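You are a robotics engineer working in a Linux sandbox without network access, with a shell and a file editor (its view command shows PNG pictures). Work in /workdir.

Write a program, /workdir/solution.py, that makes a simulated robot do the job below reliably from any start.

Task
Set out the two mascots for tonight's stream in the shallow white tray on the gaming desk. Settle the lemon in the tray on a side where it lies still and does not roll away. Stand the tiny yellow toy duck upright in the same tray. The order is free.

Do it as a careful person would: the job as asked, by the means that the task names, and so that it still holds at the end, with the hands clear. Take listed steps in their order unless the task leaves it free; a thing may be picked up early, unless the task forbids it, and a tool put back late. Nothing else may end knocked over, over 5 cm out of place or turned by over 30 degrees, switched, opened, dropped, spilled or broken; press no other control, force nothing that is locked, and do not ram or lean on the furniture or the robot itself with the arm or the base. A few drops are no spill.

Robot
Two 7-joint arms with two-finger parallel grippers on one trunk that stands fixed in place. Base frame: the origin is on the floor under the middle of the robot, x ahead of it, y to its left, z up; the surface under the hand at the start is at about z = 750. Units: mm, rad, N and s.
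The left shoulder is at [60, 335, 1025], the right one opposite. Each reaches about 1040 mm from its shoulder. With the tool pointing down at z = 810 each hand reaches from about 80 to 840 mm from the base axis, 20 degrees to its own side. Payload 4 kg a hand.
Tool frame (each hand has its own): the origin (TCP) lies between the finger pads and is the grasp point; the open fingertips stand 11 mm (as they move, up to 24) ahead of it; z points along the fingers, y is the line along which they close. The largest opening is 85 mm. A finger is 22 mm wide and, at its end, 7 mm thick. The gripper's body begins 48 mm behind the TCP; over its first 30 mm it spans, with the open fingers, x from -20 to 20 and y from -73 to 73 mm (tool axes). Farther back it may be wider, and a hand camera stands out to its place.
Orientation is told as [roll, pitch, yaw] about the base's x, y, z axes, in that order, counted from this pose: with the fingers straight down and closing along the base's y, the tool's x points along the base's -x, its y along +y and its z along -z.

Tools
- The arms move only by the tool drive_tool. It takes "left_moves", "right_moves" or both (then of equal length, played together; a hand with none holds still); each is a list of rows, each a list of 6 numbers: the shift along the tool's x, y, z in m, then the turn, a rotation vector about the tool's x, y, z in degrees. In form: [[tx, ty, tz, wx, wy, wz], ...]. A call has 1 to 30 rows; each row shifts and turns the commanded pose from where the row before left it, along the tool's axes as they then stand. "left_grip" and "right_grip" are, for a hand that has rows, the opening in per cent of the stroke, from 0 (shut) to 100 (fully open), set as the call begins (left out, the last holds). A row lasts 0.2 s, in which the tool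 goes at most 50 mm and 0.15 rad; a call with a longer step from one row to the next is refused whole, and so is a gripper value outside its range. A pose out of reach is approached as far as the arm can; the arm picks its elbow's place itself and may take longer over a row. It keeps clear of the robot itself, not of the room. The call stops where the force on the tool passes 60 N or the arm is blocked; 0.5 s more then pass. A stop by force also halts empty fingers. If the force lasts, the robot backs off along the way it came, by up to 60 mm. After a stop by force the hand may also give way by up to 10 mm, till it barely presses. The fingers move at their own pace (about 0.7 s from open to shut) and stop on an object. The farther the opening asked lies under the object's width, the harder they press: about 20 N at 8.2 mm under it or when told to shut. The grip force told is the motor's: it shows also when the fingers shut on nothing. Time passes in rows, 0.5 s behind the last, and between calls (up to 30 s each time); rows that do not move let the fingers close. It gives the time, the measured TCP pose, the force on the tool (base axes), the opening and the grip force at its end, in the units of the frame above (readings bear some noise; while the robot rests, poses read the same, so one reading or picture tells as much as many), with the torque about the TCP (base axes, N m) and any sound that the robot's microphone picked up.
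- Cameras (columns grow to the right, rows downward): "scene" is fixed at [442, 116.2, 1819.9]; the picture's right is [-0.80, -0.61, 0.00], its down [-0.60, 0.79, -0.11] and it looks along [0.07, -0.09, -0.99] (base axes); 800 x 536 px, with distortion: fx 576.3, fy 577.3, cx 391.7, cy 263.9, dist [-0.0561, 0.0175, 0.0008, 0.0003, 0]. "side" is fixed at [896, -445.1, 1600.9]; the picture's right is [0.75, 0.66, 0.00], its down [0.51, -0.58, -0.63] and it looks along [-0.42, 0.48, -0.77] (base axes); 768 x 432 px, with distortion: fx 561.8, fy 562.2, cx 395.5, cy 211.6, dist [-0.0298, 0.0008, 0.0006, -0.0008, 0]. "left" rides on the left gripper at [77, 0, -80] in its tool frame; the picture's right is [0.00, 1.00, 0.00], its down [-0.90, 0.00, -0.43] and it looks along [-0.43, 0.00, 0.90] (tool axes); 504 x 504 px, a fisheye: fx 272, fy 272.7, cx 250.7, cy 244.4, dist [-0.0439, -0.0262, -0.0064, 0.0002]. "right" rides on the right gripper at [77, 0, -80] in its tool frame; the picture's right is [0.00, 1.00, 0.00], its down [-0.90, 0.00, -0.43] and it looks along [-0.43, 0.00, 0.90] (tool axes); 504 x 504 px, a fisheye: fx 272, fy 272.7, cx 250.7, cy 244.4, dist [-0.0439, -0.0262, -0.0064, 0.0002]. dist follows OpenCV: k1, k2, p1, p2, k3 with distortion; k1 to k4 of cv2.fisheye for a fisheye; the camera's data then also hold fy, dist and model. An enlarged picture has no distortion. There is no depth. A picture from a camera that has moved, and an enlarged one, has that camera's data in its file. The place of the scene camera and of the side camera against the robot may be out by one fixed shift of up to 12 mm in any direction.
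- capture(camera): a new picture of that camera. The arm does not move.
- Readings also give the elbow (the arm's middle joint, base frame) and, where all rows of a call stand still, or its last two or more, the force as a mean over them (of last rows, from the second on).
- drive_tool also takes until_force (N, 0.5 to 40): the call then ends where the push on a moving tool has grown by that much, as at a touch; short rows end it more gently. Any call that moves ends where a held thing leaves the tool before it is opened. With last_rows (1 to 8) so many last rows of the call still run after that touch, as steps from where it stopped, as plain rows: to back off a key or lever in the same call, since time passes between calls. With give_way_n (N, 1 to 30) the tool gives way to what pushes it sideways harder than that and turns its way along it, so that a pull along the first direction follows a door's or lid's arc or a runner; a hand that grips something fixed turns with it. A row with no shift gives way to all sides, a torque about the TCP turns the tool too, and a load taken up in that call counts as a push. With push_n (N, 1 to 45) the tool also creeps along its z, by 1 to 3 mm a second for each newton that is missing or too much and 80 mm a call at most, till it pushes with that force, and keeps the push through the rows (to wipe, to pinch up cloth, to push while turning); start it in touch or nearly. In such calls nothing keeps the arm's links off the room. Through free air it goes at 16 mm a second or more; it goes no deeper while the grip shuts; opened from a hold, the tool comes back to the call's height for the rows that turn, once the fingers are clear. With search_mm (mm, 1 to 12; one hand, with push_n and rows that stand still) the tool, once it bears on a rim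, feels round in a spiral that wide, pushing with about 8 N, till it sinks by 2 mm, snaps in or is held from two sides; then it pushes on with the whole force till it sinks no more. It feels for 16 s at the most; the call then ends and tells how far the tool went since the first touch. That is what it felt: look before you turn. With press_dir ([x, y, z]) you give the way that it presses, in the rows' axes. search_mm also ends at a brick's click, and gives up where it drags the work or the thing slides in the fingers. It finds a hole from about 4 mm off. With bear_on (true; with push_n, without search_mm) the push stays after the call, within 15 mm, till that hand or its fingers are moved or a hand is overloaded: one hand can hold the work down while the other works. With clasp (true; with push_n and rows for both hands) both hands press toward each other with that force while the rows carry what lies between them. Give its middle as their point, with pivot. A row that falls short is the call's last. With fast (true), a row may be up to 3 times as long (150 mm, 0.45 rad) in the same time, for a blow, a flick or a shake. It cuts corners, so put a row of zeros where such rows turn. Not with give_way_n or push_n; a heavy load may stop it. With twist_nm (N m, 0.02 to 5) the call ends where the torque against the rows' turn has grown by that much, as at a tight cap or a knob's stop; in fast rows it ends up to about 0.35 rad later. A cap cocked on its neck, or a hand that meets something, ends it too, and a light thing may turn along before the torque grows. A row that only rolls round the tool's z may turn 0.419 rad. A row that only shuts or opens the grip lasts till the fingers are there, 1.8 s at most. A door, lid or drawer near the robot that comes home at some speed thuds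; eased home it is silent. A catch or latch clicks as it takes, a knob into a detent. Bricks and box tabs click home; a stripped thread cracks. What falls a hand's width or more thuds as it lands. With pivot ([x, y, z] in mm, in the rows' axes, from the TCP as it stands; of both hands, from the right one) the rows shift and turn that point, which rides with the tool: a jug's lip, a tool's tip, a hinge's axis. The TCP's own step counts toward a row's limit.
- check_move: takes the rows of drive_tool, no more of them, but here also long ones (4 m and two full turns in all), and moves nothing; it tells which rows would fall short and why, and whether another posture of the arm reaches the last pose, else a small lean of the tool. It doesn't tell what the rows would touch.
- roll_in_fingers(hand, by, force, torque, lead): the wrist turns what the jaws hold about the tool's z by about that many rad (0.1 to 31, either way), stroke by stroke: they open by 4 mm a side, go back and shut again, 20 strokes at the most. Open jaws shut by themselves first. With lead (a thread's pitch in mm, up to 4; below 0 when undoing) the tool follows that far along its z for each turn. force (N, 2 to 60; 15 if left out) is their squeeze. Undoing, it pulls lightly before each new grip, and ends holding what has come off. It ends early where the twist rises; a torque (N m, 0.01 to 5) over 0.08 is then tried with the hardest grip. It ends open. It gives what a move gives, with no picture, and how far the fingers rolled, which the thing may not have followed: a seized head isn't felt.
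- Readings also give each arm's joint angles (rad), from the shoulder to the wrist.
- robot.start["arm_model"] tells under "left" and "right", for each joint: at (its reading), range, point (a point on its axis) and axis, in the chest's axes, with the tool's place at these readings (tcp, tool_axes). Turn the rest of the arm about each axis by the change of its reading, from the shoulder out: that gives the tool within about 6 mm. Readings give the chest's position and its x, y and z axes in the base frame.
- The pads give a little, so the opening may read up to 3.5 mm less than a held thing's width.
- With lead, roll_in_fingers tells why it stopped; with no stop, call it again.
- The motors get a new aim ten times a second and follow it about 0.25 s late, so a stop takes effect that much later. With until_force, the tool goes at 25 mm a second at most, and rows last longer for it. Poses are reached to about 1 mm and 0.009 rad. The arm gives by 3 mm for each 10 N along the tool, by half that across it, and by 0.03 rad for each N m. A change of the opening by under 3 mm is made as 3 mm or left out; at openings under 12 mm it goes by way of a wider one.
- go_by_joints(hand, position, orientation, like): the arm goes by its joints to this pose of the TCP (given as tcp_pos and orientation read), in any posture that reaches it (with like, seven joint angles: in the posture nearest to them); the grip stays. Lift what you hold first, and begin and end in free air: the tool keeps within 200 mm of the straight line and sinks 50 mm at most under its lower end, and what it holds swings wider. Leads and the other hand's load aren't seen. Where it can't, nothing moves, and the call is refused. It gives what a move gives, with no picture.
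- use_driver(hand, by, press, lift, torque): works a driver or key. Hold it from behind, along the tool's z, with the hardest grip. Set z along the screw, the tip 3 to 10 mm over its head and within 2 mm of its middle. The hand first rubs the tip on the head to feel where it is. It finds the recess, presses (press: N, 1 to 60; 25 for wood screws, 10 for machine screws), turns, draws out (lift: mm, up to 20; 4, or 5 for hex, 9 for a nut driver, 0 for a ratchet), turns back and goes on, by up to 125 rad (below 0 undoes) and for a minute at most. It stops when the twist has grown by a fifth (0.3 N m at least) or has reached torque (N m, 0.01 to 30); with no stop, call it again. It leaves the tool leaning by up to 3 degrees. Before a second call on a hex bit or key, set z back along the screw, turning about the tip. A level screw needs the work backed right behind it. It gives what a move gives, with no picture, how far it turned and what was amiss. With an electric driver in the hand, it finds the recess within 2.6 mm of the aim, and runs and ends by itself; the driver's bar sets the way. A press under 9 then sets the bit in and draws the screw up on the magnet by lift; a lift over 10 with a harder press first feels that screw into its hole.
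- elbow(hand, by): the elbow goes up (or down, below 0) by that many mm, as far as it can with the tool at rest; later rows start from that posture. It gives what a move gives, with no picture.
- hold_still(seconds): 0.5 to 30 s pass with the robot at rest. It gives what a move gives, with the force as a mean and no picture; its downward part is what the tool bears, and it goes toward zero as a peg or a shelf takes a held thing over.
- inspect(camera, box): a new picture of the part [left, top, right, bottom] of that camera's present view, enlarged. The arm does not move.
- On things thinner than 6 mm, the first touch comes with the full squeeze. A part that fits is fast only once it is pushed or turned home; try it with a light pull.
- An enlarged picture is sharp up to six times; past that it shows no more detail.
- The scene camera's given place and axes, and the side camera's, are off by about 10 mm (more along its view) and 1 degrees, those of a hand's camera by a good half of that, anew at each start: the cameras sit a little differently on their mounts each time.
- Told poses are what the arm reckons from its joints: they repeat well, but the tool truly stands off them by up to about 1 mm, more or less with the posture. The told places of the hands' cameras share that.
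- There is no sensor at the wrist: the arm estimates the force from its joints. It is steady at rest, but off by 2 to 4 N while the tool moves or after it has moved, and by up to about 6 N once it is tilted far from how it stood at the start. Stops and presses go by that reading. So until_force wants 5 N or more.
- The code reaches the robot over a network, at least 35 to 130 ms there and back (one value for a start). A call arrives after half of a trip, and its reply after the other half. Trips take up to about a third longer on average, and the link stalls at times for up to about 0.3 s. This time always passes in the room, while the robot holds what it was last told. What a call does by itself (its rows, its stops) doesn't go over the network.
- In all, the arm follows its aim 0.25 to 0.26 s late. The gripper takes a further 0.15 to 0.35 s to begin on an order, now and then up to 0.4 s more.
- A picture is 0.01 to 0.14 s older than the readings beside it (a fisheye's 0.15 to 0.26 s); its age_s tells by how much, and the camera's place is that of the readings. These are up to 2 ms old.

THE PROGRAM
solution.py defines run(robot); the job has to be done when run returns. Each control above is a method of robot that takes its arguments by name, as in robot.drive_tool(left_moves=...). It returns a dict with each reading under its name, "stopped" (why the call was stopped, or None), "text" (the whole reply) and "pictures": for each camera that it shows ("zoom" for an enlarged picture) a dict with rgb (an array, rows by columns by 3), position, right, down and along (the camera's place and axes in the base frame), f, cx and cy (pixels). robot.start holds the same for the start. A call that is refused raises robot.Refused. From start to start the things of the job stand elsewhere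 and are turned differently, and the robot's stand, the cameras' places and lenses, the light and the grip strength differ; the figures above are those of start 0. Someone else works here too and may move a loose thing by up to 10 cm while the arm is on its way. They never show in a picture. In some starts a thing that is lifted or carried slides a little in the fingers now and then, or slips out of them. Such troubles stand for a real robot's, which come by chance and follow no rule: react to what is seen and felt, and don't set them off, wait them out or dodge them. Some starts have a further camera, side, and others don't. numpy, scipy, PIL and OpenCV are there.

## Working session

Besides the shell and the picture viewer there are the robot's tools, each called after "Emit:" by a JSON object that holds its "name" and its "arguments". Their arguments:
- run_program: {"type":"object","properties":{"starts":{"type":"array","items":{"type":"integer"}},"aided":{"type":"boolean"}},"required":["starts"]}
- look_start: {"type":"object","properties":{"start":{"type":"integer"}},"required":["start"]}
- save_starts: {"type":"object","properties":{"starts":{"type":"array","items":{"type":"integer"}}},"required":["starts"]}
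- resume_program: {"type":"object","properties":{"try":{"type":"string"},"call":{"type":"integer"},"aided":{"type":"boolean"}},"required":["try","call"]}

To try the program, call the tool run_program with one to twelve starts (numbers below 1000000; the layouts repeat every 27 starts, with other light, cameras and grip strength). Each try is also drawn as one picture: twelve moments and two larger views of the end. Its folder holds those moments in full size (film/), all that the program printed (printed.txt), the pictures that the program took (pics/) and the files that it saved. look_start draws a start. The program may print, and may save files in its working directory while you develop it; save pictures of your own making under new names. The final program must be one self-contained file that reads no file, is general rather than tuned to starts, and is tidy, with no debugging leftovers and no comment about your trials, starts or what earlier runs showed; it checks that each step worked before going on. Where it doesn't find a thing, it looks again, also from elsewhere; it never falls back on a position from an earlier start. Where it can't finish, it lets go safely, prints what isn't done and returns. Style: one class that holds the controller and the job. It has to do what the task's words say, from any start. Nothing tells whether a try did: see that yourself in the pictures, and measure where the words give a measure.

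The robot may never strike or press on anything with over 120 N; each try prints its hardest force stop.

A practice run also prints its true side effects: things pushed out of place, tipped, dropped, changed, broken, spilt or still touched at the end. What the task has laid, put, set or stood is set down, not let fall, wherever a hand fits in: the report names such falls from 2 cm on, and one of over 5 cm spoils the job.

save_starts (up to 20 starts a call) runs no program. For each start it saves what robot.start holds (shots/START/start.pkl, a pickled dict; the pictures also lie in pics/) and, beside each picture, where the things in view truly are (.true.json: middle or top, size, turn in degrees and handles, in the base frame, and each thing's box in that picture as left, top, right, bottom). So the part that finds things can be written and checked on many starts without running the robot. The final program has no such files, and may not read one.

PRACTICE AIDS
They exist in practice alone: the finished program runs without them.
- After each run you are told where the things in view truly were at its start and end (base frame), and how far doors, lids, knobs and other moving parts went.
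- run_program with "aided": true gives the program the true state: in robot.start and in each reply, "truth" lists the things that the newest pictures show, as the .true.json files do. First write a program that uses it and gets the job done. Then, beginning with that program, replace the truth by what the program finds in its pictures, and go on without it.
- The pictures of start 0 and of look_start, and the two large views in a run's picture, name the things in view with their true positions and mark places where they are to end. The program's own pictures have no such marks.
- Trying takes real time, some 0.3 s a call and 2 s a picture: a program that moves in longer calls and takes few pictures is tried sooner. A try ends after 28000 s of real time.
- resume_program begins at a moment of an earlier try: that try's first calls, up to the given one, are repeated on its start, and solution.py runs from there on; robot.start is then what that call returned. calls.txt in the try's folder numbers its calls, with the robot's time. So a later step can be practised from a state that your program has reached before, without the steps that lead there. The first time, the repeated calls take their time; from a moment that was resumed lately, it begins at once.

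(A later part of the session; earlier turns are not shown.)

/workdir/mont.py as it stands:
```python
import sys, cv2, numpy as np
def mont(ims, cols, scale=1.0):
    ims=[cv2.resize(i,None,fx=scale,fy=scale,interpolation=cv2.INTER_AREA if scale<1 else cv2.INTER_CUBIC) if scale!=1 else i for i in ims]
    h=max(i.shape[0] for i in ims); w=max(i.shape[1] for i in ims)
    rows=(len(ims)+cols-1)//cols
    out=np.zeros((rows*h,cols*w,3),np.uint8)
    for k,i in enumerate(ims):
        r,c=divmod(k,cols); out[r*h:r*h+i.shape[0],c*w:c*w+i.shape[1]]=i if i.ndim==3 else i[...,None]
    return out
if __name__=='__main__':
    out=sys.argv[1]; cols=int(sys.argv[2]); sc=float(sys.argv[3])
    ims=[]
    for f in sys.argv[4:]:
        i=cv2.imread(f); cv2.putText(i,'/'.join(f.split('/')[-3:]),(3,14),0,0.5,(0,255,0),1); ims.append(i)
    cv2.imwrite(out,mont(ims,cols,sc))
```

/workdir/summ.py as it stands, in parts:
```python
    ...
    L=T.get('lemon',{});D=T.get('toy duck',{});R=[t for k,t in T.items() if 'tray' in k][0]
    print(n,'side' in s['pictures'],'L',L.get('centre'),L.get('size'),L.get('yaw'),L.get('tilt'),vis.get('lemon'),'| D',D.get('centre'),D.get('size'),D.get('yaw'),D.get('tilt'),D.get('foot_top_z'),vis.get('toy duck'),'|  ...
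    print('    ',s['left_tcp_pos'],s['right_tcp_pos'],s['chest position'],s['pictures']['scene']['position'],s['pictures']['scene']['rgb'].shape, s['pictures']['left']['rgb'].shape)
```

```bash
cd /workdir; python3 - <<'E'
import json,glob,numpy as np
A={}
for n in range(40):
    T={}
    for f in glob.glob(f'shots/{n}/pics/*.true.json'):
        for t in json.load(open(f))['things']: T[t['name']]=t
    tr=T['badge blanks tray']; o=np.array(tr.get('top',tr.get('centre')))*[1,1,0]
    for k,t in T.items():
        if 'key' in k: continue
        c=np.array(t.get('centre',t.get('top')))-o
        A.setdefault(k,[]).append((n,c,t))
for k,v in A.items():
    C=np.array([x[1] for x in v])
    print(k,len(v),C.min(0),C.max(0),{a:b for a,b in v[0][2].items() if a not in('box','name','centre')})
for n,c,t in A['toy duck'][:27]: print(n,c,t['yaw'])
E
```

```text
lemon 40 [ -75. -290.  778.] [  85. -124.  778.] {'size': [85.0, 58.0, 56.0], 'yaw': -76.0, 'tilt': 0, 'foot_top_z': [750.0, 806.0]}
badge blanks tray 40 [  0.   0. 753.] [  0.   0. 756.] {'top': [390.0, -110.0, 753.0], 'size': [100.0, 150.0], 'yaw': -90.0}
toy duck 40 [354. 379. 862.] [414. 474. 862.] {'size': [18.0, 26.0, 26.0], 'yaw': 16.0, 'tilt': 0, 'foot_top_z': [849.0, 875.0]}
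headphone level knob 22 [254. 311. 808.] [254. 311. 808.] {'handles': [[644.0, 201.0, 809.0]], 'moves': 'turns', 'axis': [0.19, 0.03, -0.98], 'pivot': [646.0, 201.0, 799.0], 'now': 40.0, 'shut_open': [0.0, 270.0]}
monitor volume knob 22 [214. 372. 803.] [214. 372. 803.] {'handles': [[603.0, 262.0, 805.0]], 'moves': 'turns', 'axis': [0.19, 0.03, -0.98], 'pivot': [606.0, 262.0, 793.0], 'now': 90.0, 'shut_open': [0.0, 270.0]}
desk microphone 20 [ 88. 515. 947.] [ 88. 515. 947.] {'size': [261.0, 124.0, 394.0], 'yaw': -28.0, 'tilt': 0, 'foot_top_z': [750.0, 1144.0]}
laptop lid 2 [421.  18. 910.] [421.  18. 910.] {'handles': [[772.0, -92.0, 1039.0]], 'moves': 'turns', 'axis': [0.0, 1.0, 0.0], 'pivot': [746.0, -92.0, 777.0], 'now': 95.0, 'shut_open': [0.0, 95.0]}
laptop space bar 4 [262.  48. 774.] [262.  48. 774.] {'handles': [[602.0, -62.0, 775.0]], 'moves': 'slides', 'axis': [0.0, 0.0, -1.0], 'now': -0.0, 'shut_open': [0.0, 3.0]}
smoked glass jar 10 [ 18. 390. 800.] [ 18. 390. 800.] {'size': [66.0, 64.0, 100.0], 'yaw': -90.0, 'tilt': 0, 'foot_top_z': [750.0, 850.0]}
input trim knob 10 [236. 442. 808.] [236. 442. 808.] {'handles': [[576.0, 332.0, 809.0]], 'moves': 'turns', 'axis': [0.19, 0.03, -0.98], 'pivot': [578.0, 332.0, 799.0], 'now': 130.0, 'shut_open': [0.0, 270.0]}
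monitor controller 10 [235. 375. 781.] [235. 375. 781.] {'size': [190.0, 150.0, 62.0], 'yaw': -82.0, 'tilt': 0, 'foot_top_z': [750.0, 812.0]}
interface gain knob 10 [340. 390. 829.] [340. 390. 829.] {'handles': [[679.0, 280.0, 829.0]], 'moves': 'turns', 'axis': [0.99, 0.1, 0.0], 'pivot': [687.0, 281.0, 829.0], 'now': 0.0, 'shut_open': [0.0, 270.0]}
laptop 3 [275.  18. 762.] [275.  18. 762.] {'size': [385.0, 275.0, 24.0], 'yaw': -90.0, 'tilt': 0, 'foot_top_z': [750.0, 774.0]}
0 [388. 394. 862.] 16.0
1 [381. 456. 862.] -34.0
2 [403. 416. 862.] 72.0
3 [361. 426. 862.] 170.0
4 [361. 461. 862.] -3.0
5 [373. 452. 862.] -114.0
6 [354. 469. 862.] -2.0
7 [397. 411. 862.] -61.0
8 [391. 421. 862.] 172.0
9 [399. 391. 862.] 7.0
10 [363. 472. 862.] -90.0
11 [388. 436. 862.] 127.0
12 [380. 427. 862.] 179.0
13 [369. 406. 862.] -26.0
14 [384. 430. 862.] -6.0
15 [385. 418. 862.] -75.0
16 [413. 397. 862.] -62.0
17 [414. 382. 862.] 109.0
18 [373. 447. 862.] 156.0
19 [357. 454. 862.] 46.0
20 [394. 379. 862.] 103.0
21 [370. 396. 862.] -57.0
22 [392. 382. 862.] 94.0
23 [355. 474. 862.] 169.0
24 [371. 394. 862.] -107.0
25 [386. 391. 862.] -167.0
26 [383. 395. 862.] -61.0
```

```bash
cd /workdir; cat > lib.py <<'E'
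import pickle, json, glob, numpy as np, cv2
def load(n): return pickle.load(open(f'/workdir/shots/{n}/start.pkl','rb'))
def truth(n):
    T={}
    for f in glob.glob(f'/workdir/shots/{n}/pics/*.true.json'):
        for t in json.load(open(f))['things']: T[t['name']]=t
    return T
def origin(n):
    tr=truth(n)['badge blanks tray']; return np.array(tr.get('top',tr.get('centre')))*[1,1,0]
def loadpic(png):
    p=json.load(open(png[:-4]+'.json')); p['rgb']=cv2.imread(png)[...,::-1].copy()
    for k in('position','right','down','along'): p[k]=np.array(p[k],float)
    return p
def project(p,X):
    X=np.asarray(X,float); R=np.array([p['right'],p['down'],p['along']]); c=(X-p['position'])@R.T
    fx=p['f']; fy=p.get('fy',fx); d=p.get('dist')
    if p.get('model')=='fisheye':
        r=np.hypot(c[...,0],c[...,1])+1e-9; t=np.arctan2(r,c[...,2]); t2=t*t
        td=t*(1+t2*(d[0]+t2*(d[1]+t2*(d[2]+t2*d[3])))); x=c[...,0]/r*td; y=c[...,1]/r*td
    else:
        x=c[...,0]/c[...,2]; y=c[...,1]/c[...,2]
        if d is not None:
            r2=x*x+y*y; k=1+r2*(d[0]+r2*(d[1]+r2*d[4]))
            x,y=x*k+2*d[2]*x*y+d[3]*(r2+2*x*x), y*k+d[2]*(r2+2*y*y)+2*d[3]*x*y
    return np.stack([x*fx+p['cx'],y*fy+p['cy']],-1)
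def ray(p,uv):
    uv=np.asarray(uv,float); fx=p['f']; fy=p.get('fy',fx); d=p.get('dist')
    x=(uv[...,0]-p['cx'])/fx; y=(uv[...,1]-p['cy'])/fy
    if p.get('model')=='fisheye':
        td=np.hypot(x,y)+1e-9; t=td.copy()
        for _ in range(20):
            t2=t*t; t=np.minimum(td/(1+t2*(d[0]+t2*(d[1]+t2*(d[2]+t2*d[3])))),1.4)
        c=np.stack([x/td*np.sin(t),y/td*np.sin(t),np.cos(t)],-1)
    else:
        if d is not None:
            x0,y0=x,y
            for _ in range(10):
                r2=x*x+y*y; k=1+r2*(d[0]+r2*(d[1]+r2*d[4]))
                x,y=(x0-2*d[2]*x*y-d[3]*(r2+2*x*x))/k,(y0-d[2]*(r2+2*y*y)-2*d[3]*x*y)/k
        c=np.stack([x,y,np.ones_like(x)],-1); c/=np.linalg.norm(c,axis=-1,keepdims=True)
    return c@np.array([p['right'],p['down'],p['along']])
def tri(os_,ds):
    A=np.zeros((3,3));b=np.zeros(3)
    for o,d in zip(os_,ds):
        M=np.eye(3)-np.outer(d,d);A+=M;b+=M@o
    X=np.linalg.solve(A,b)
    return X,[float(np.linalg.norm(np.cross(X-o,d))) for o,d in zip(os_,ds)]
def virt(p,target,half,size=400,up=(0,0,1)):
    """virtual pinhole view toward target, half = half-size in mm at the target"""
    a=np.asarray(target,float)-p['position']; D=np.linalg.norm(a); a/=D
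    r=np.cross(a,up); r/=np.linalg.norm(r); dn=np.cross(a,r); f=size/2/half*D
    q=dict(position=p['position'],right=r,down=dn,along=a,f=f,cx=size/2,cy=size/2)
    g=np.stack(np.meshgrid(np.arange(size),np.arange(size)),-1)
    uv=project(p,p['position']+1000*ray(q,g)).astype(np.float32)
    q['rgb']=cv2.remap(p['rgb'],uv[...,0],uv[...,1],cv2.INTER_CUBIC)
    return q
E
python3 - <<'E'
from lib import *
from mont import mont
c=[]
for n in range(40):
    s=load(n);o=origin(n)
    for cam in('scene','side'):
        p=s['pictures'][cam]; uv=project(p,o+[430,520,1100]); h,w=p['rgb'].shape[:2]
        m=min(uv[0],uv[1],w-uv[0],h-uv[1])
        c.append((m,n,cam,(p['position']-o).round()))
c.sort(key=lambda x:-x[0])
for x in c[:12]: print(x)
ims=[]
for m,n,cam,_ in c[:12]:
    q=virt(load(n)['pictures'][cam],origin(n)+[430,480,1030],280,480); i=q['rgb'][...,::-1].copy()
    i=(255*(i/255.)**0.6).astype(np.uint8)
    cv2.putText(i,f'{n} {cam}',(3,14),0,0.5,(0,255,0),1); ims.append(i)
cv2.imwrite('v/a.png',mont(ims,4))
E
```

```text
(np.float64(109.28107833267369), 13, 'side', array([ 607., -521., 1829.]))
(np.float64(97.84006634585344), 34, 'side', array([ 540., -712., 1769.]))
(np.float64(91.58723251754166), 32, 'side', array([ 486., -576., 1879.]))
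(np.float64(91.15553064731753), 12, 'side', array([ 517., -539., 1891.]))
(np.float64(82.38641016398589), 39, 'side', array([ 550., -842., 1564.]))
(np.float64(79.88303275372837), 30, 'side', array([ 268., -923., 1541.]))
(np.float64(76.95097563778995), 37, 'side', array([ 410., -631., 1890.]))
(np.float64(74.931184317711), 19, 'side', array([ 456., -831., 1651.]))
(np.float64(74.4434681570375), 35, 'side', array([ 476., -681., 1790.]))
(np.float64(65.22395333043346), 7, 'side', array([ 629.,  228., 1636.]))
(np.float64(62.59032086903028), 28, 'scene', array([ -56.,  218., 1843.]))
(np.float64(55.83166459637232), 2, 'scene', array([  23.,  230., 1842.]))
```

View /workdir/v/a.png

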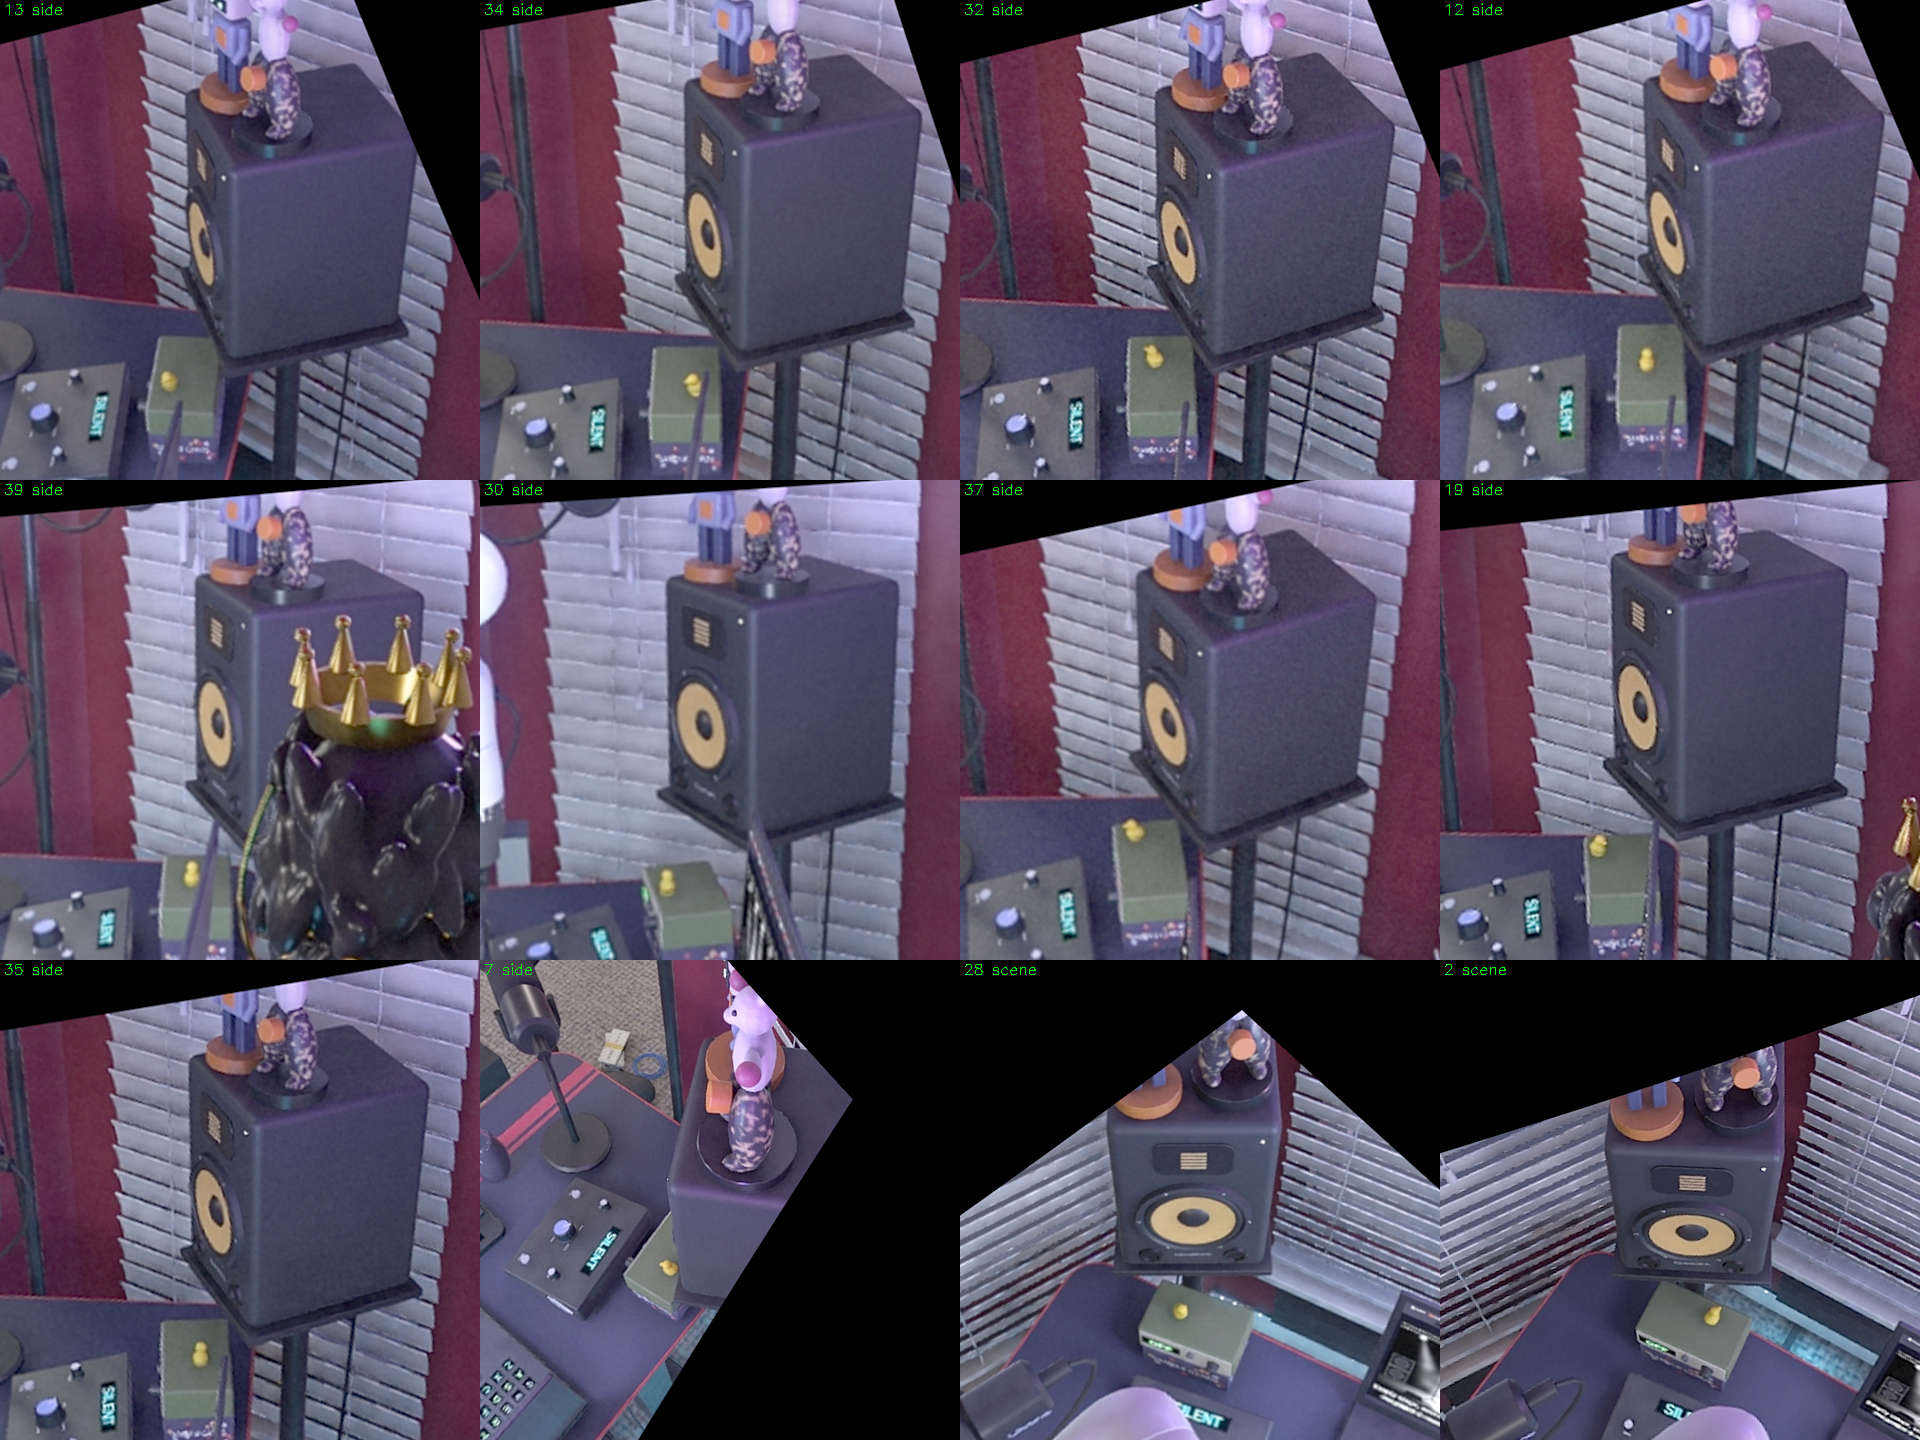

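```bash
cd /workdir; python3 - <<'E'
from lib import *
from mont import mont
V={k:virt(load(k[0])['pictures'][k[1]],origin(k[0])+[430,480,1030],280,480) for k in[(13,'side'),(30,'side'),(28,'scene'),(2,'scene'),(19,'side')]}
P={'plateFR':[(225,378),(272,365),(312,313),(330,318),(237,355)],'plateFL':[(182,270),(178,315),(152,312),(175,312),(164,284)],
'topFR':[(235,168),(275,130),(318,160),(345,188),(242,122)],'topFL':[(187,95),(188,102),(147,160),(166,180),(171,78)],
'cone':[(205,245),(226,240),(233,258),(254,272),(203,232)]}
for k,uv in P.items():
    X,r=tri([q['position']-origin(n[0]) for n,q in V.items()],[ray(q,u) for q,u in zip(V.values(),uv)])
    print(k,X.round(),np.round(r))
c=[]
for n in range(40):
    s=load(n);o=origin(n)
    for cam in('scene','side'):
        p=s['pictures'][cam]; uv=project(p,o+[88,515,1100]); h,w=p['rgb'].shape[:2]
        m=min(uv[0],uv[1],w-uv[0],h-uv[1])
        c.append((m,n,cam,(p['position']-o).round()))
c.sort(key=lambda x:-x[0])
ims=[]
for m,n,cam,_ in c[:12]:
    print(n,cam,_)
    q=virt(load(n)['pictures'][cam],origin(n)+[88,515,980],260,400); i=q['rgb'][...,::-1].copy()
    i=(255*(i/255.)**0.6).astype(np.uint8)
    cv2.putText(i,f'{n} {cam}',(3,14),0,0.5,(0,255,0),1); ims.append(i)
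cv2.imwrite('v/a.png',mont(ims,4))
E
```

```text
plateFR [439. 366. 929.] [10. 15. 16. 10. 15.]
plateFL [346. 540. 926.] [ 3. 18. 17. 14. 17.]
topFR [ 445.  385. 1200.] [ 4. 17. 17. 13. 15.]
topFL [ 364.  535. 1196.] [ 9. 17. 17.  9. 19.]
cone [ 397.  454. 1044.] [ 5. 14. 16. 13. 11.]
15 scene [ 361.  331. 1750.]
8 scene [ 305.  286. 1780.]
12 scene [ 380.  262. 1760.]
14 scene [ 261.  302. 1790.]
21 scene [ 180.  220. 1786.]
7 side [ 629.  228. 1636.]
26 scene [ 351.  154. 1770.]
5 scene [ 426.  170. 1760.]
31 scene [ 351.  342. 1764.]
20 scene [ -73.  -10. 1807.]
28 scene [ -56.  218. 1843.]
38 scene [-210.  328. 1794.]
```

View /workdir/v/a.png

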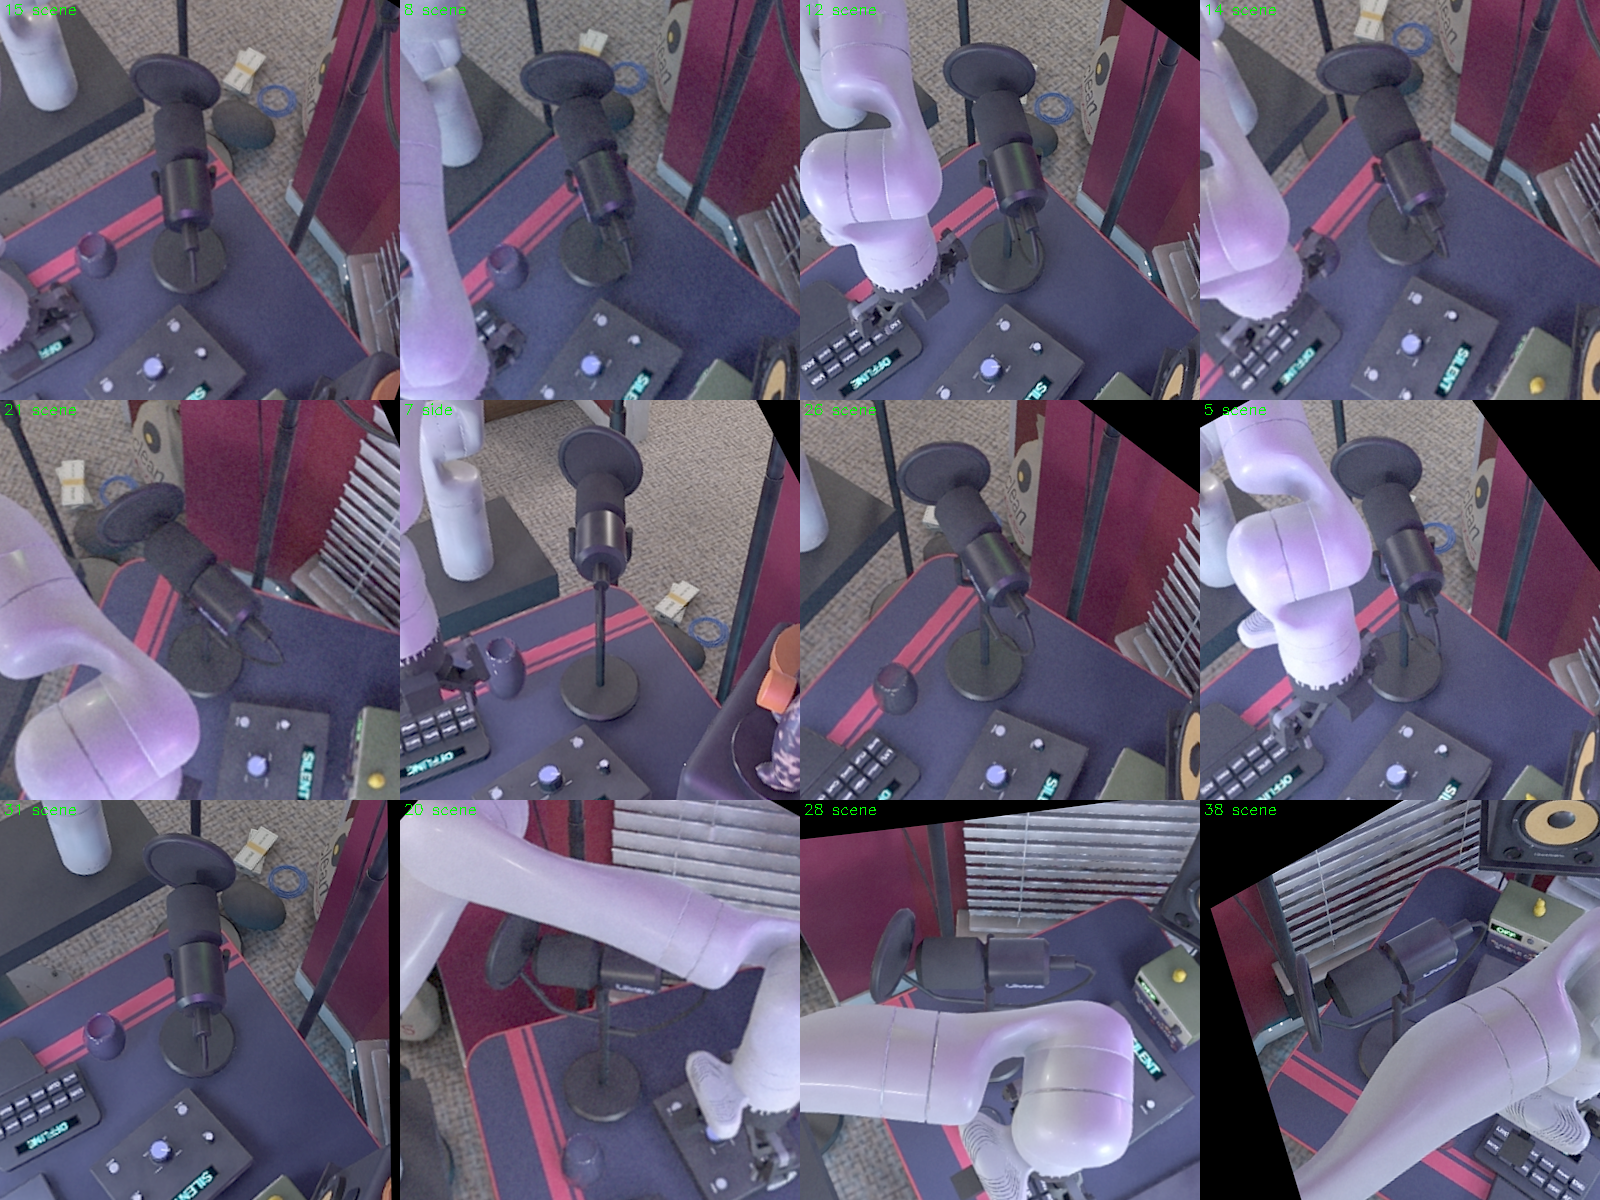

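```bash
cd /workdir; cat > base.py <<'E'
import numpy as np, cv2, pickle
from scipy.spatial.transform import Rotation as Rot
R0=np.diag([-1.,1,-1])
def slant(az,tilt,flip=False):
    R=Rot.from_euler('z',az,degrees=True).as_matrix()@Rot.from_euler('y',-tilt,degrees=True).as_matrix()@R0
    return R@np.diag([-1.,-1,1]) if flip else R
class B:
    def __init__(s,robot):
        s.r=robot; s.last=robot.start; s.log=[]
        s.T={t['name']:t for t in robot.start.get('truth',[])}
    def upd(s,r):
        s.last={**s.last,**r}
        for t in r.get('truth',[]) or []: s.T[t['name']]=t
        return r
    def pose(s,h):
        return np.array(s.last[h+'_tcp_pos']),Rot.from_euler('xyz',s.last[h+'_orientation']).as_matrix()@R0
    def rows(s,p0,Ra,p1,Rb,step=40,turn=0.13):
        w=Rot.from_matrix(Ra.T@Rb).as_rotvec(); n=int(max(1,np.ceil(np.linalg.norm(p1-p0)/step),np.ceil(np.linalg.norm(w)/turn)))
        out=[]
        for i in range(n):
            R=Ra@Rot.from_rotvec(w*i/n).as_matrix()
            out.append([*(R.T@(p1-p0)/n/1000),*np.degrees(w/n)])
        return [[float(v) for v in r] for r in out]
    def go(s,h,p,R=None,step=40,grip=None,**kw):
        p0,Ra=s.pose(h); R=Ra if R is None else R; p=np.array(p,float)
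        rows=s.rows(p0,Ra,p,R,step)
        if grip is not None: kw[h+'_grip']=grip
        for i in range(0,len(rows),30):
            r=s.upd(s.r.drive_tool(**{h+'_moves':rows[i:i+30]},**kw))
            if r['stopped']: print('STOP',r['stopped']); break
        q,Q=s.pose(h)
        print(h,'->',p.round(1),'err',(q-p).round(1),round(np.degrees(Rot.from_matrix(Q.T@R).magnitude()),2),'q',r[h+'_joint angles'],'elb',r[h+'_elbow'],'F',r[h+'_contact_force'],'w',r[h+'_width'],r[h+'_grip_force'],list(r['pictures']))
        return r
    def grip(s,h,g):
        r=s.upd(s.r.drive_tool(**{h+'_moves':[[0]*6],h+'_grip':g})); print('grip',g,r[h+'_width'],r[h+'_grip_force'],r[h+'_contact_force'],r['stopped']); return r
    def zoom(s,cam,X,half,tag=''):
        p=s.cam(cam)
        uv=project(p,X); D=np.linalg.norm(np.array(X)-p['position']); h=half*p['f']/D
        H,W=p['rgb'].shape[:2]
        box=[int(max(0,uv[0]-h)),int(max(0,uv[1]-h)),int(min(W,uv[0]+h)),int(min(H,uv[1]+h))]
        try: r=s.upd(s.r.inspect(camera=cam,box=box))
        except s.r.Refused as e: print('refused',e); return None
        z=r['pictures']['zoom']; print('zoom',cam,box,z['rgb'].shape,z['f'],z['cx'],z['cy'])
        s.log.append(dict(tag=tag,cam=cam,pic=z,T=dict(s.T),pose={h:s.pose(h) for h in('left','right')},w={h:s.last[h+'_width'] for h in('left','right')}))
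        return z
    def cam(s,cam):
        if cam in('scene','side'): return s.r.start['pictures'][cam]
        return s.upd(s.r.capture(camera=cam))['pictures'][cam]
    def save(s): pickle.dump(s.log,open('log.pkl','wb'))
E
sed -n '/^def project/,/^def virt/p' lib.py | sed '$d' >> base.py
cat > e1.py <<'E'
def run(robot):
    b=B(robot)
    print(type(robot.start['truth']))
    D=np.array(b.T['toy duck']['centre']); L=np.array(b.T['lemon']['centre'])
    tr=b.T['badge blanks tray']; O=np.array(tr.get('top',tr.get('centre')))*[1,1,0]
    for c in('scene','side'):
        b.zoom(c,D,50,'duck'); b.zoom(c,b.pose('right')[0]+[0,0,80],170,'hand')
    b.go('left',O+[200,280,1000],slant(28,20))
    for az,tilt,back in[(28,20,130),(28,30,80),(28,30,45),(50,40,80),(0,40,80)]:
        R=slant(az,tilt); b.go('left',D-back*R[:,2]-[20,10,-10],R,until_force=15); b.zoom('left',D,30,'duck')
    b.zoom('side',b.pose('left')[0]+[0,0,80],200,'hand')
    b.go('left',O+[200,280,1000],slant(28,20))
    b.go('left',O+[150,150,1000],slant(0,0))
    b.go('right',O+[100,-100,950],slant(-90,0))
    b.go('left',O+[150,250,950],slant(0,0))
    R=slant(-90,45); b.go('left',O+[100,180,980],R)
    b.zoom('left',b.pose('right')[0]+[0,0,80],170,'hand')
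    b.grip('right',25)
    b.zoom('side',b.pose('right')[0]+[0,0,80],170,'hand')
    b.save()
E
cat base.py e1.py > solution.py
```

```text
(no output)
```

Emit:
{"name": "run_program", "arguments": {"starts": [3], "aided": true}}

```text
start 3: the program ran to its end; ended at 33 s after 30 calls; force stops 0; side effects: deskmic is still touched; picture: runs/003_start3/film.png
truly, at the start (base frame, mm): lemon middle [312.0, -234.0, 778.0], turned -66.0 degrees; badge blanks tray top [340.0, -110.0, 753.0], turned -90.0 degrees; toy duck middle [701.0, 316.0, 862.0], turned 170.0 degrees; desk microphone middle [428.0, 405.0, 947.0], turned -28.0 degrees; laptop save key middle [602.0, -182.0, 774.0], slid to -0.0 (shut 0.0, open 3.0); midi keyboard c three key middle [512.0, -320.0, 777.0], turned to -0.0 degrees (shut 0.0, open 4.0); midi keyboard c sharp three key middle [533.0, -331.0, 783.0], turned to -0.0 degrees (shut 0.0, open 4.0); laptop record key middle [602.0, -142.0, 774.0], slid to -0.0 (shut 0.0, open 3.0); midi keyboard d three key middle [507.0, -341.0, 777.0], turned to -0.0 degrees (shut 0.0, open 4.0); midi keyboard tone knob middle [617.0, -332.0, 797.0], turned to 0.0 degrees (shut 0.0, open 270.0); midi keyboard d sharp three key middle [533.0, -350.0, 783.0], turned to -0.0 degrees (shut 0.0, open 4.0); laptop lid middle [761.0, -92.0, 910.0], turned to 95.0 degrees (shut 0.0, open 95.0); midi keyboard e three key middle [512.0, -361.0, 777.0], turned to -0.0 degrees (shut 0.0, open 4.0); midi keyboard space knob middle [617.0, -366.0, 797.0], turned to 60.0 degrees (shut 0.0, open 270.0); midi keyboard f three key middle [512.0, -378.0, 777.0], turned to -0.0 degrees (shut 0.0, open 4.0); laptop space bar middle [602.0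, -62.0, 774.0], slid to -0.0 (shut 0.0, open 3.0)
truly, at the end (base frame, mm): lemon middle [312.0, -234.0, 778.0], turned -66.0 degrees; badge blanks tray top [340.0, -110.0, 753.0], turned -90.0 degrees; toy duck middle [701.0, 316.0, 862.0], turned 170.0 degrees; stream pad break key middle [396.0, 95.0, 772.0], slid to -0.0 (shut 0.0, open 3.0); stream pad end key middle [394.0, 68.0, 772.0], slid to -0.0 (shut 0.0, open 3.0); stream pad booth key middle [398.0, 121.0, 772.0], slid to -0.0 (shut 0.0, open 3.0); midi keyboard c three key middle [512.0, -320.0, 777.0], turned to -0.0 degrees (shut 0.0, open 4.0); stream pad chat key middle [370.0, 97.0, 772.0], slid to -0.0 (shut 0.0, open 3.0); stream pad ads key middle [368.0, 70.0, 772.0], slid to -0.0 (shut 0.0, open 3.0); stream pad desk key middle [400.0, 148.0, 772.0], slid to -0.0 (shut 0.0, open 3.0); stream pad cam two key middle [372.0, 123.0, 772.0], slid to -0.0 (shut 0.0, open 3.0); midi keyboard c sharp three key middle [533.0, -331.0, 783.0], turned to -0.0 degrees (shut 0.0, open 4.0); midi keyboard d three key middle [507.0, -341.0, 777.0], turned to -0.0 degrees (shut 0.0, open 4.0); stream pad cam one key middle [374.0, 149.0, 772.0], slid to -0.0 (shut 0.0, open 3.0); stream pad intro key middle [402.0, 174.0, 772.0], slid to -0.0 (shut 0.0, open 3.0); midi keyboard d sharp three key middle [533.0, -350.0, 783.0], turned to -0.0 degrees (shut 0.0, open 4.0)
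truly, parts that move: laptop save key slides from 0 (shut) to 3 (open) mm: -0 at the start, -0 to -0 on the way, -0 at the end; midi keyboard c three key turns from 0 (shut) to 4 (open) degrees: -0 at the start, -0 to -0 on the way, -0 at the end; midi keyboard c sharp three key turns from 0 (shut) to 4 (open) degrees: -0 at the start, -0 to -0 on the way, -0 at the end; laptop record key slides from 0 (shut) to 3 (open) mm: -0 at the start, -0 to -0 on the way, -0 at the end; midi keyboard d three key turns from 0 (shut) to 4 (open) degrees: -0 at the start, -0 to -0 on the way, -0 at the end; midi keyboard tone knob turns from 0 (shut) to 270 (open) degrees: 0 at the start, 0 to 0 on the way, 0 at the end; midi keyboard d sharp three key turns from 0 (shut) to 4 (open) degrees: -0 at the start, -0 to -0 on the way, -0 at the end; laptop lid turns from 0 (shut) to 95 (open) degrees: 95 at the start, 95 to 95 on the way, 95 at the end
3) 766.1 536.2 219.3
left -> [ 540.  170. 1000.] err [-0.6 -0.4 -0.1] 0.17 q [-0.12, 0.546, -0.97, 1.597, 0.84, 1.216, 1.597] elb [271.8, 364.1, 1387.2] F [-1.5, 1.1, -3.0] w 85.1 0.0 []
left -> [641.7 285.1 994.2] err [ 0.5  0.5 -0.2] 0.17 q [-0.33, 0.682, -0.944, 1.4, 0.89, 1.197, 1.918] elb [305.1, 422.2, 1354.9] F [-1.7, -1.1, -2.8] w 85.1 0.0 []
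zoom left [217, 196, 283, 262] (504, 504, 3) 1880.1 257.1 360.8
left -> [645.7 287.2 941.3] err [-0.5 -0.4  0.6] 0.49 q [-0.25, 0.663, -0.81, 1.642, 1.131, 0.965, 1.611] elb [306.0, 400.1, 1358.8] F [-1.1, 0.5, -3.0] w 85.1 0.0 []
zoom left [209, 210, 290, 291] (504, 504, 3) 1657.1 259.5 213.3
left -> [661.1 295.4 911. ] err [0.6 0.9 0. ] 0.29 q [-0.25, 0.73, -0.78, 1.644, 1.215, 0.92, 1.569] elb [327.1, 405.0, 1342.1] F [-0.1, 0.8, -3.6] w 85.1 0.1 []
zoom left [202, 227, 297, 323] (504, 504, 3) 1375.1 258.2 89.1
left -> [647.9 266.6 933.3] err [-0.6 -0.1  0. ] 0.48 q [0.079, 0.745, -0.613, 1.546, 1.229, 1.222, 1.089] elb [343.1, 313.9, 1336.0] F [-2.5, 1.8, -2.8] w 85.1 0.0 []
zoom left [198, 203, 279, 284] (504, 504, 3) 1659.9 329.2 257.4
left -> [629.6 306.  933.3] err [ 0.  -0.3  0.3] 0.3 q [-0.469, 0.532, -0.742, 2.004, 1.618, 0.394, 1.609] elb [244.1, 431.0, 1389.9] F [-1.3, 0.1, -3.9] w 85.1 0.0 []
zoom left [223, 202, 305, 284] (504, 504, 3) 1637.6 168.6 260.6
zoom side [488, 32, 746, 290] (435, 768, 3) 960.3 95.6 303.4
left -> [ 540.  170. 1000.] err [ 0.8  0.2 -0.8] 0.2 q [-0.127, 0.55, -0.976, 1.595, 0.843, 1.215, 1.599] elb [273.0, 364.8, 1386.0] F [-2.0, 1.5, -3.6] w 85.1 0.0 []
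left -> [ 490.   40. 1000.] err [-0.8 -0.7  1. ] 0.24 q [0.061, 0.782, -1.129, 1.257, 0.691, 1.506, 2.037] elb [351.8, 320.8, 1326.8] F [-1.7, 0.9, -0.9] w 85.1 0.0 []
right -> [ 440. -210.  950.] err [-0.3 -0.1  0.3] 0.21 q [-0.082, 0.367, -0.518, 1.794, 0.209, 1.037, 1.054] elb [207.0, -348.0, 1418.9] F [-0.3, 0.8, 0.2] w 85.1 0.1 []
left -> [490. 140. 950.] err [ 1.1 -1.2 -0.5] 0.33 q [-0.223, 0.757, -1.159, 1.539, 0.707, 1.314, 2.128] elb [335.9, 401.9, 1334.1] F [-1.9, -0.2, -2.1] w 85.1 0.0 []
STOP stopped in row 14 (left hand): the arm was blocked; the commanded pose is now the measured one
left -> [440.  70. 980.] err [ 5.8  9.7 -1. ] 11.22 q [-0.611, 1.375, -1.993, 1.955, 1.199, 1.159, 3.075] elb [389.1, 578.1, 1111.9] F [-2.0, -2.3, -1.9] w 85.1 0.0 []
zoom left [93, 263, 324, 494] (504, 504, 3) 191.5 410.5 93.1
grip 25 21.6 0.0 [-0.5, 0.9, 1.2] None
zoom side [91, 105, 368, 382] (435, 768, 3) 899.5 629.7 167.4
```

```bash
cd /workdir; ls runs/003_start3 runs/003_start3/pics runs/003_start3/film | head -80; cat runs/003_start3/calls.txt | head -5; python3 - <<'E'
import pickle,cv2,numpy as np
from mont import mont
L=pickle.load(open('runs/003_start3/log.pkl','rb'))
ims=[l['pic']['rgb'][...,::-1].copy() for l in L]
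print([(l['cam'],l['tag'],l['pic']['rgb'].shape) for l in L])
cv2.imwrite('v/a.png',mont([i for i,l in zip(ims,L) if l['cam']=='left'],3))
cv2.imwrite('v/b.png',mont([(255*(i/255.)**0.6).astype(np.uint8) for i,l in zip(ims,L) if l['cam']!='left'],2,0.9))
E
```

```text
runs/003_start3:
calls.txt
film
film.png
log.pkl
pics
printed.txt
solution.py

runs/003_start3/film:
00_0s.png
01_9s.png
02_9s.png
03_14s.png
04_14s.png
05_19s.png
06_19s.png
07_26s.png
08_26s.png
09_31s.png
10_31s.png
11_33s.png

runs/003_start3/pics:
000_left.json
000_left.png
000_right.json
000_right.png
000_scene.json
000_scene.png
000_side.json
000_side.png
001_zoom.json
001_zoom.png
002_zoom.json
002_zoom.png
003_zoom.json
003_zoom.png
004_zoom.json
004_zoom.png
008_left.json
008_left.png
009_zoom.json
009_zoom.png
011_left.json
011_left.png
012_zoom.json
012_zoom.png
015_left.json
015_left.png
016_zoom.json
016_zoom.png
018_left.json
018_left.png
019_zoom.json
019_zoom.png
021_left.json
021_left.png
022_zoom.json
022_zoom.png
024_zoom.json
024_zoom.png
032_left.json
032_left.png
033_zoom.json
033_zoom.png
035_zoom.json
035_zoom.png
1 0.1 s inspect
2 0.2 s inspect
3 0.3 s inspect
4 0.4 s inspect
5 2.1 s drive_tool
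[('scene', 'duck', (538, 800, 3)), ('scene', 'hand', (538, 800, 3)), ('side', 'duck', (435, 768, 3)), ('side', 'hand', (435, 768, 3)), ('left', 'duck', (504, 504, 3)), ('left', 'duck', (504, 504, 3)), ('left', 'duck', (504, 504, 3)), ('left', 'duck', (504, 504, 3)), ('left', 'duck', (504, 504, 3)), ('side', 'hand', (435, 768, 3)), ('left', 'hand', (504, 504, 3)), ('side', 'hand', (435, 768, 3))]
```

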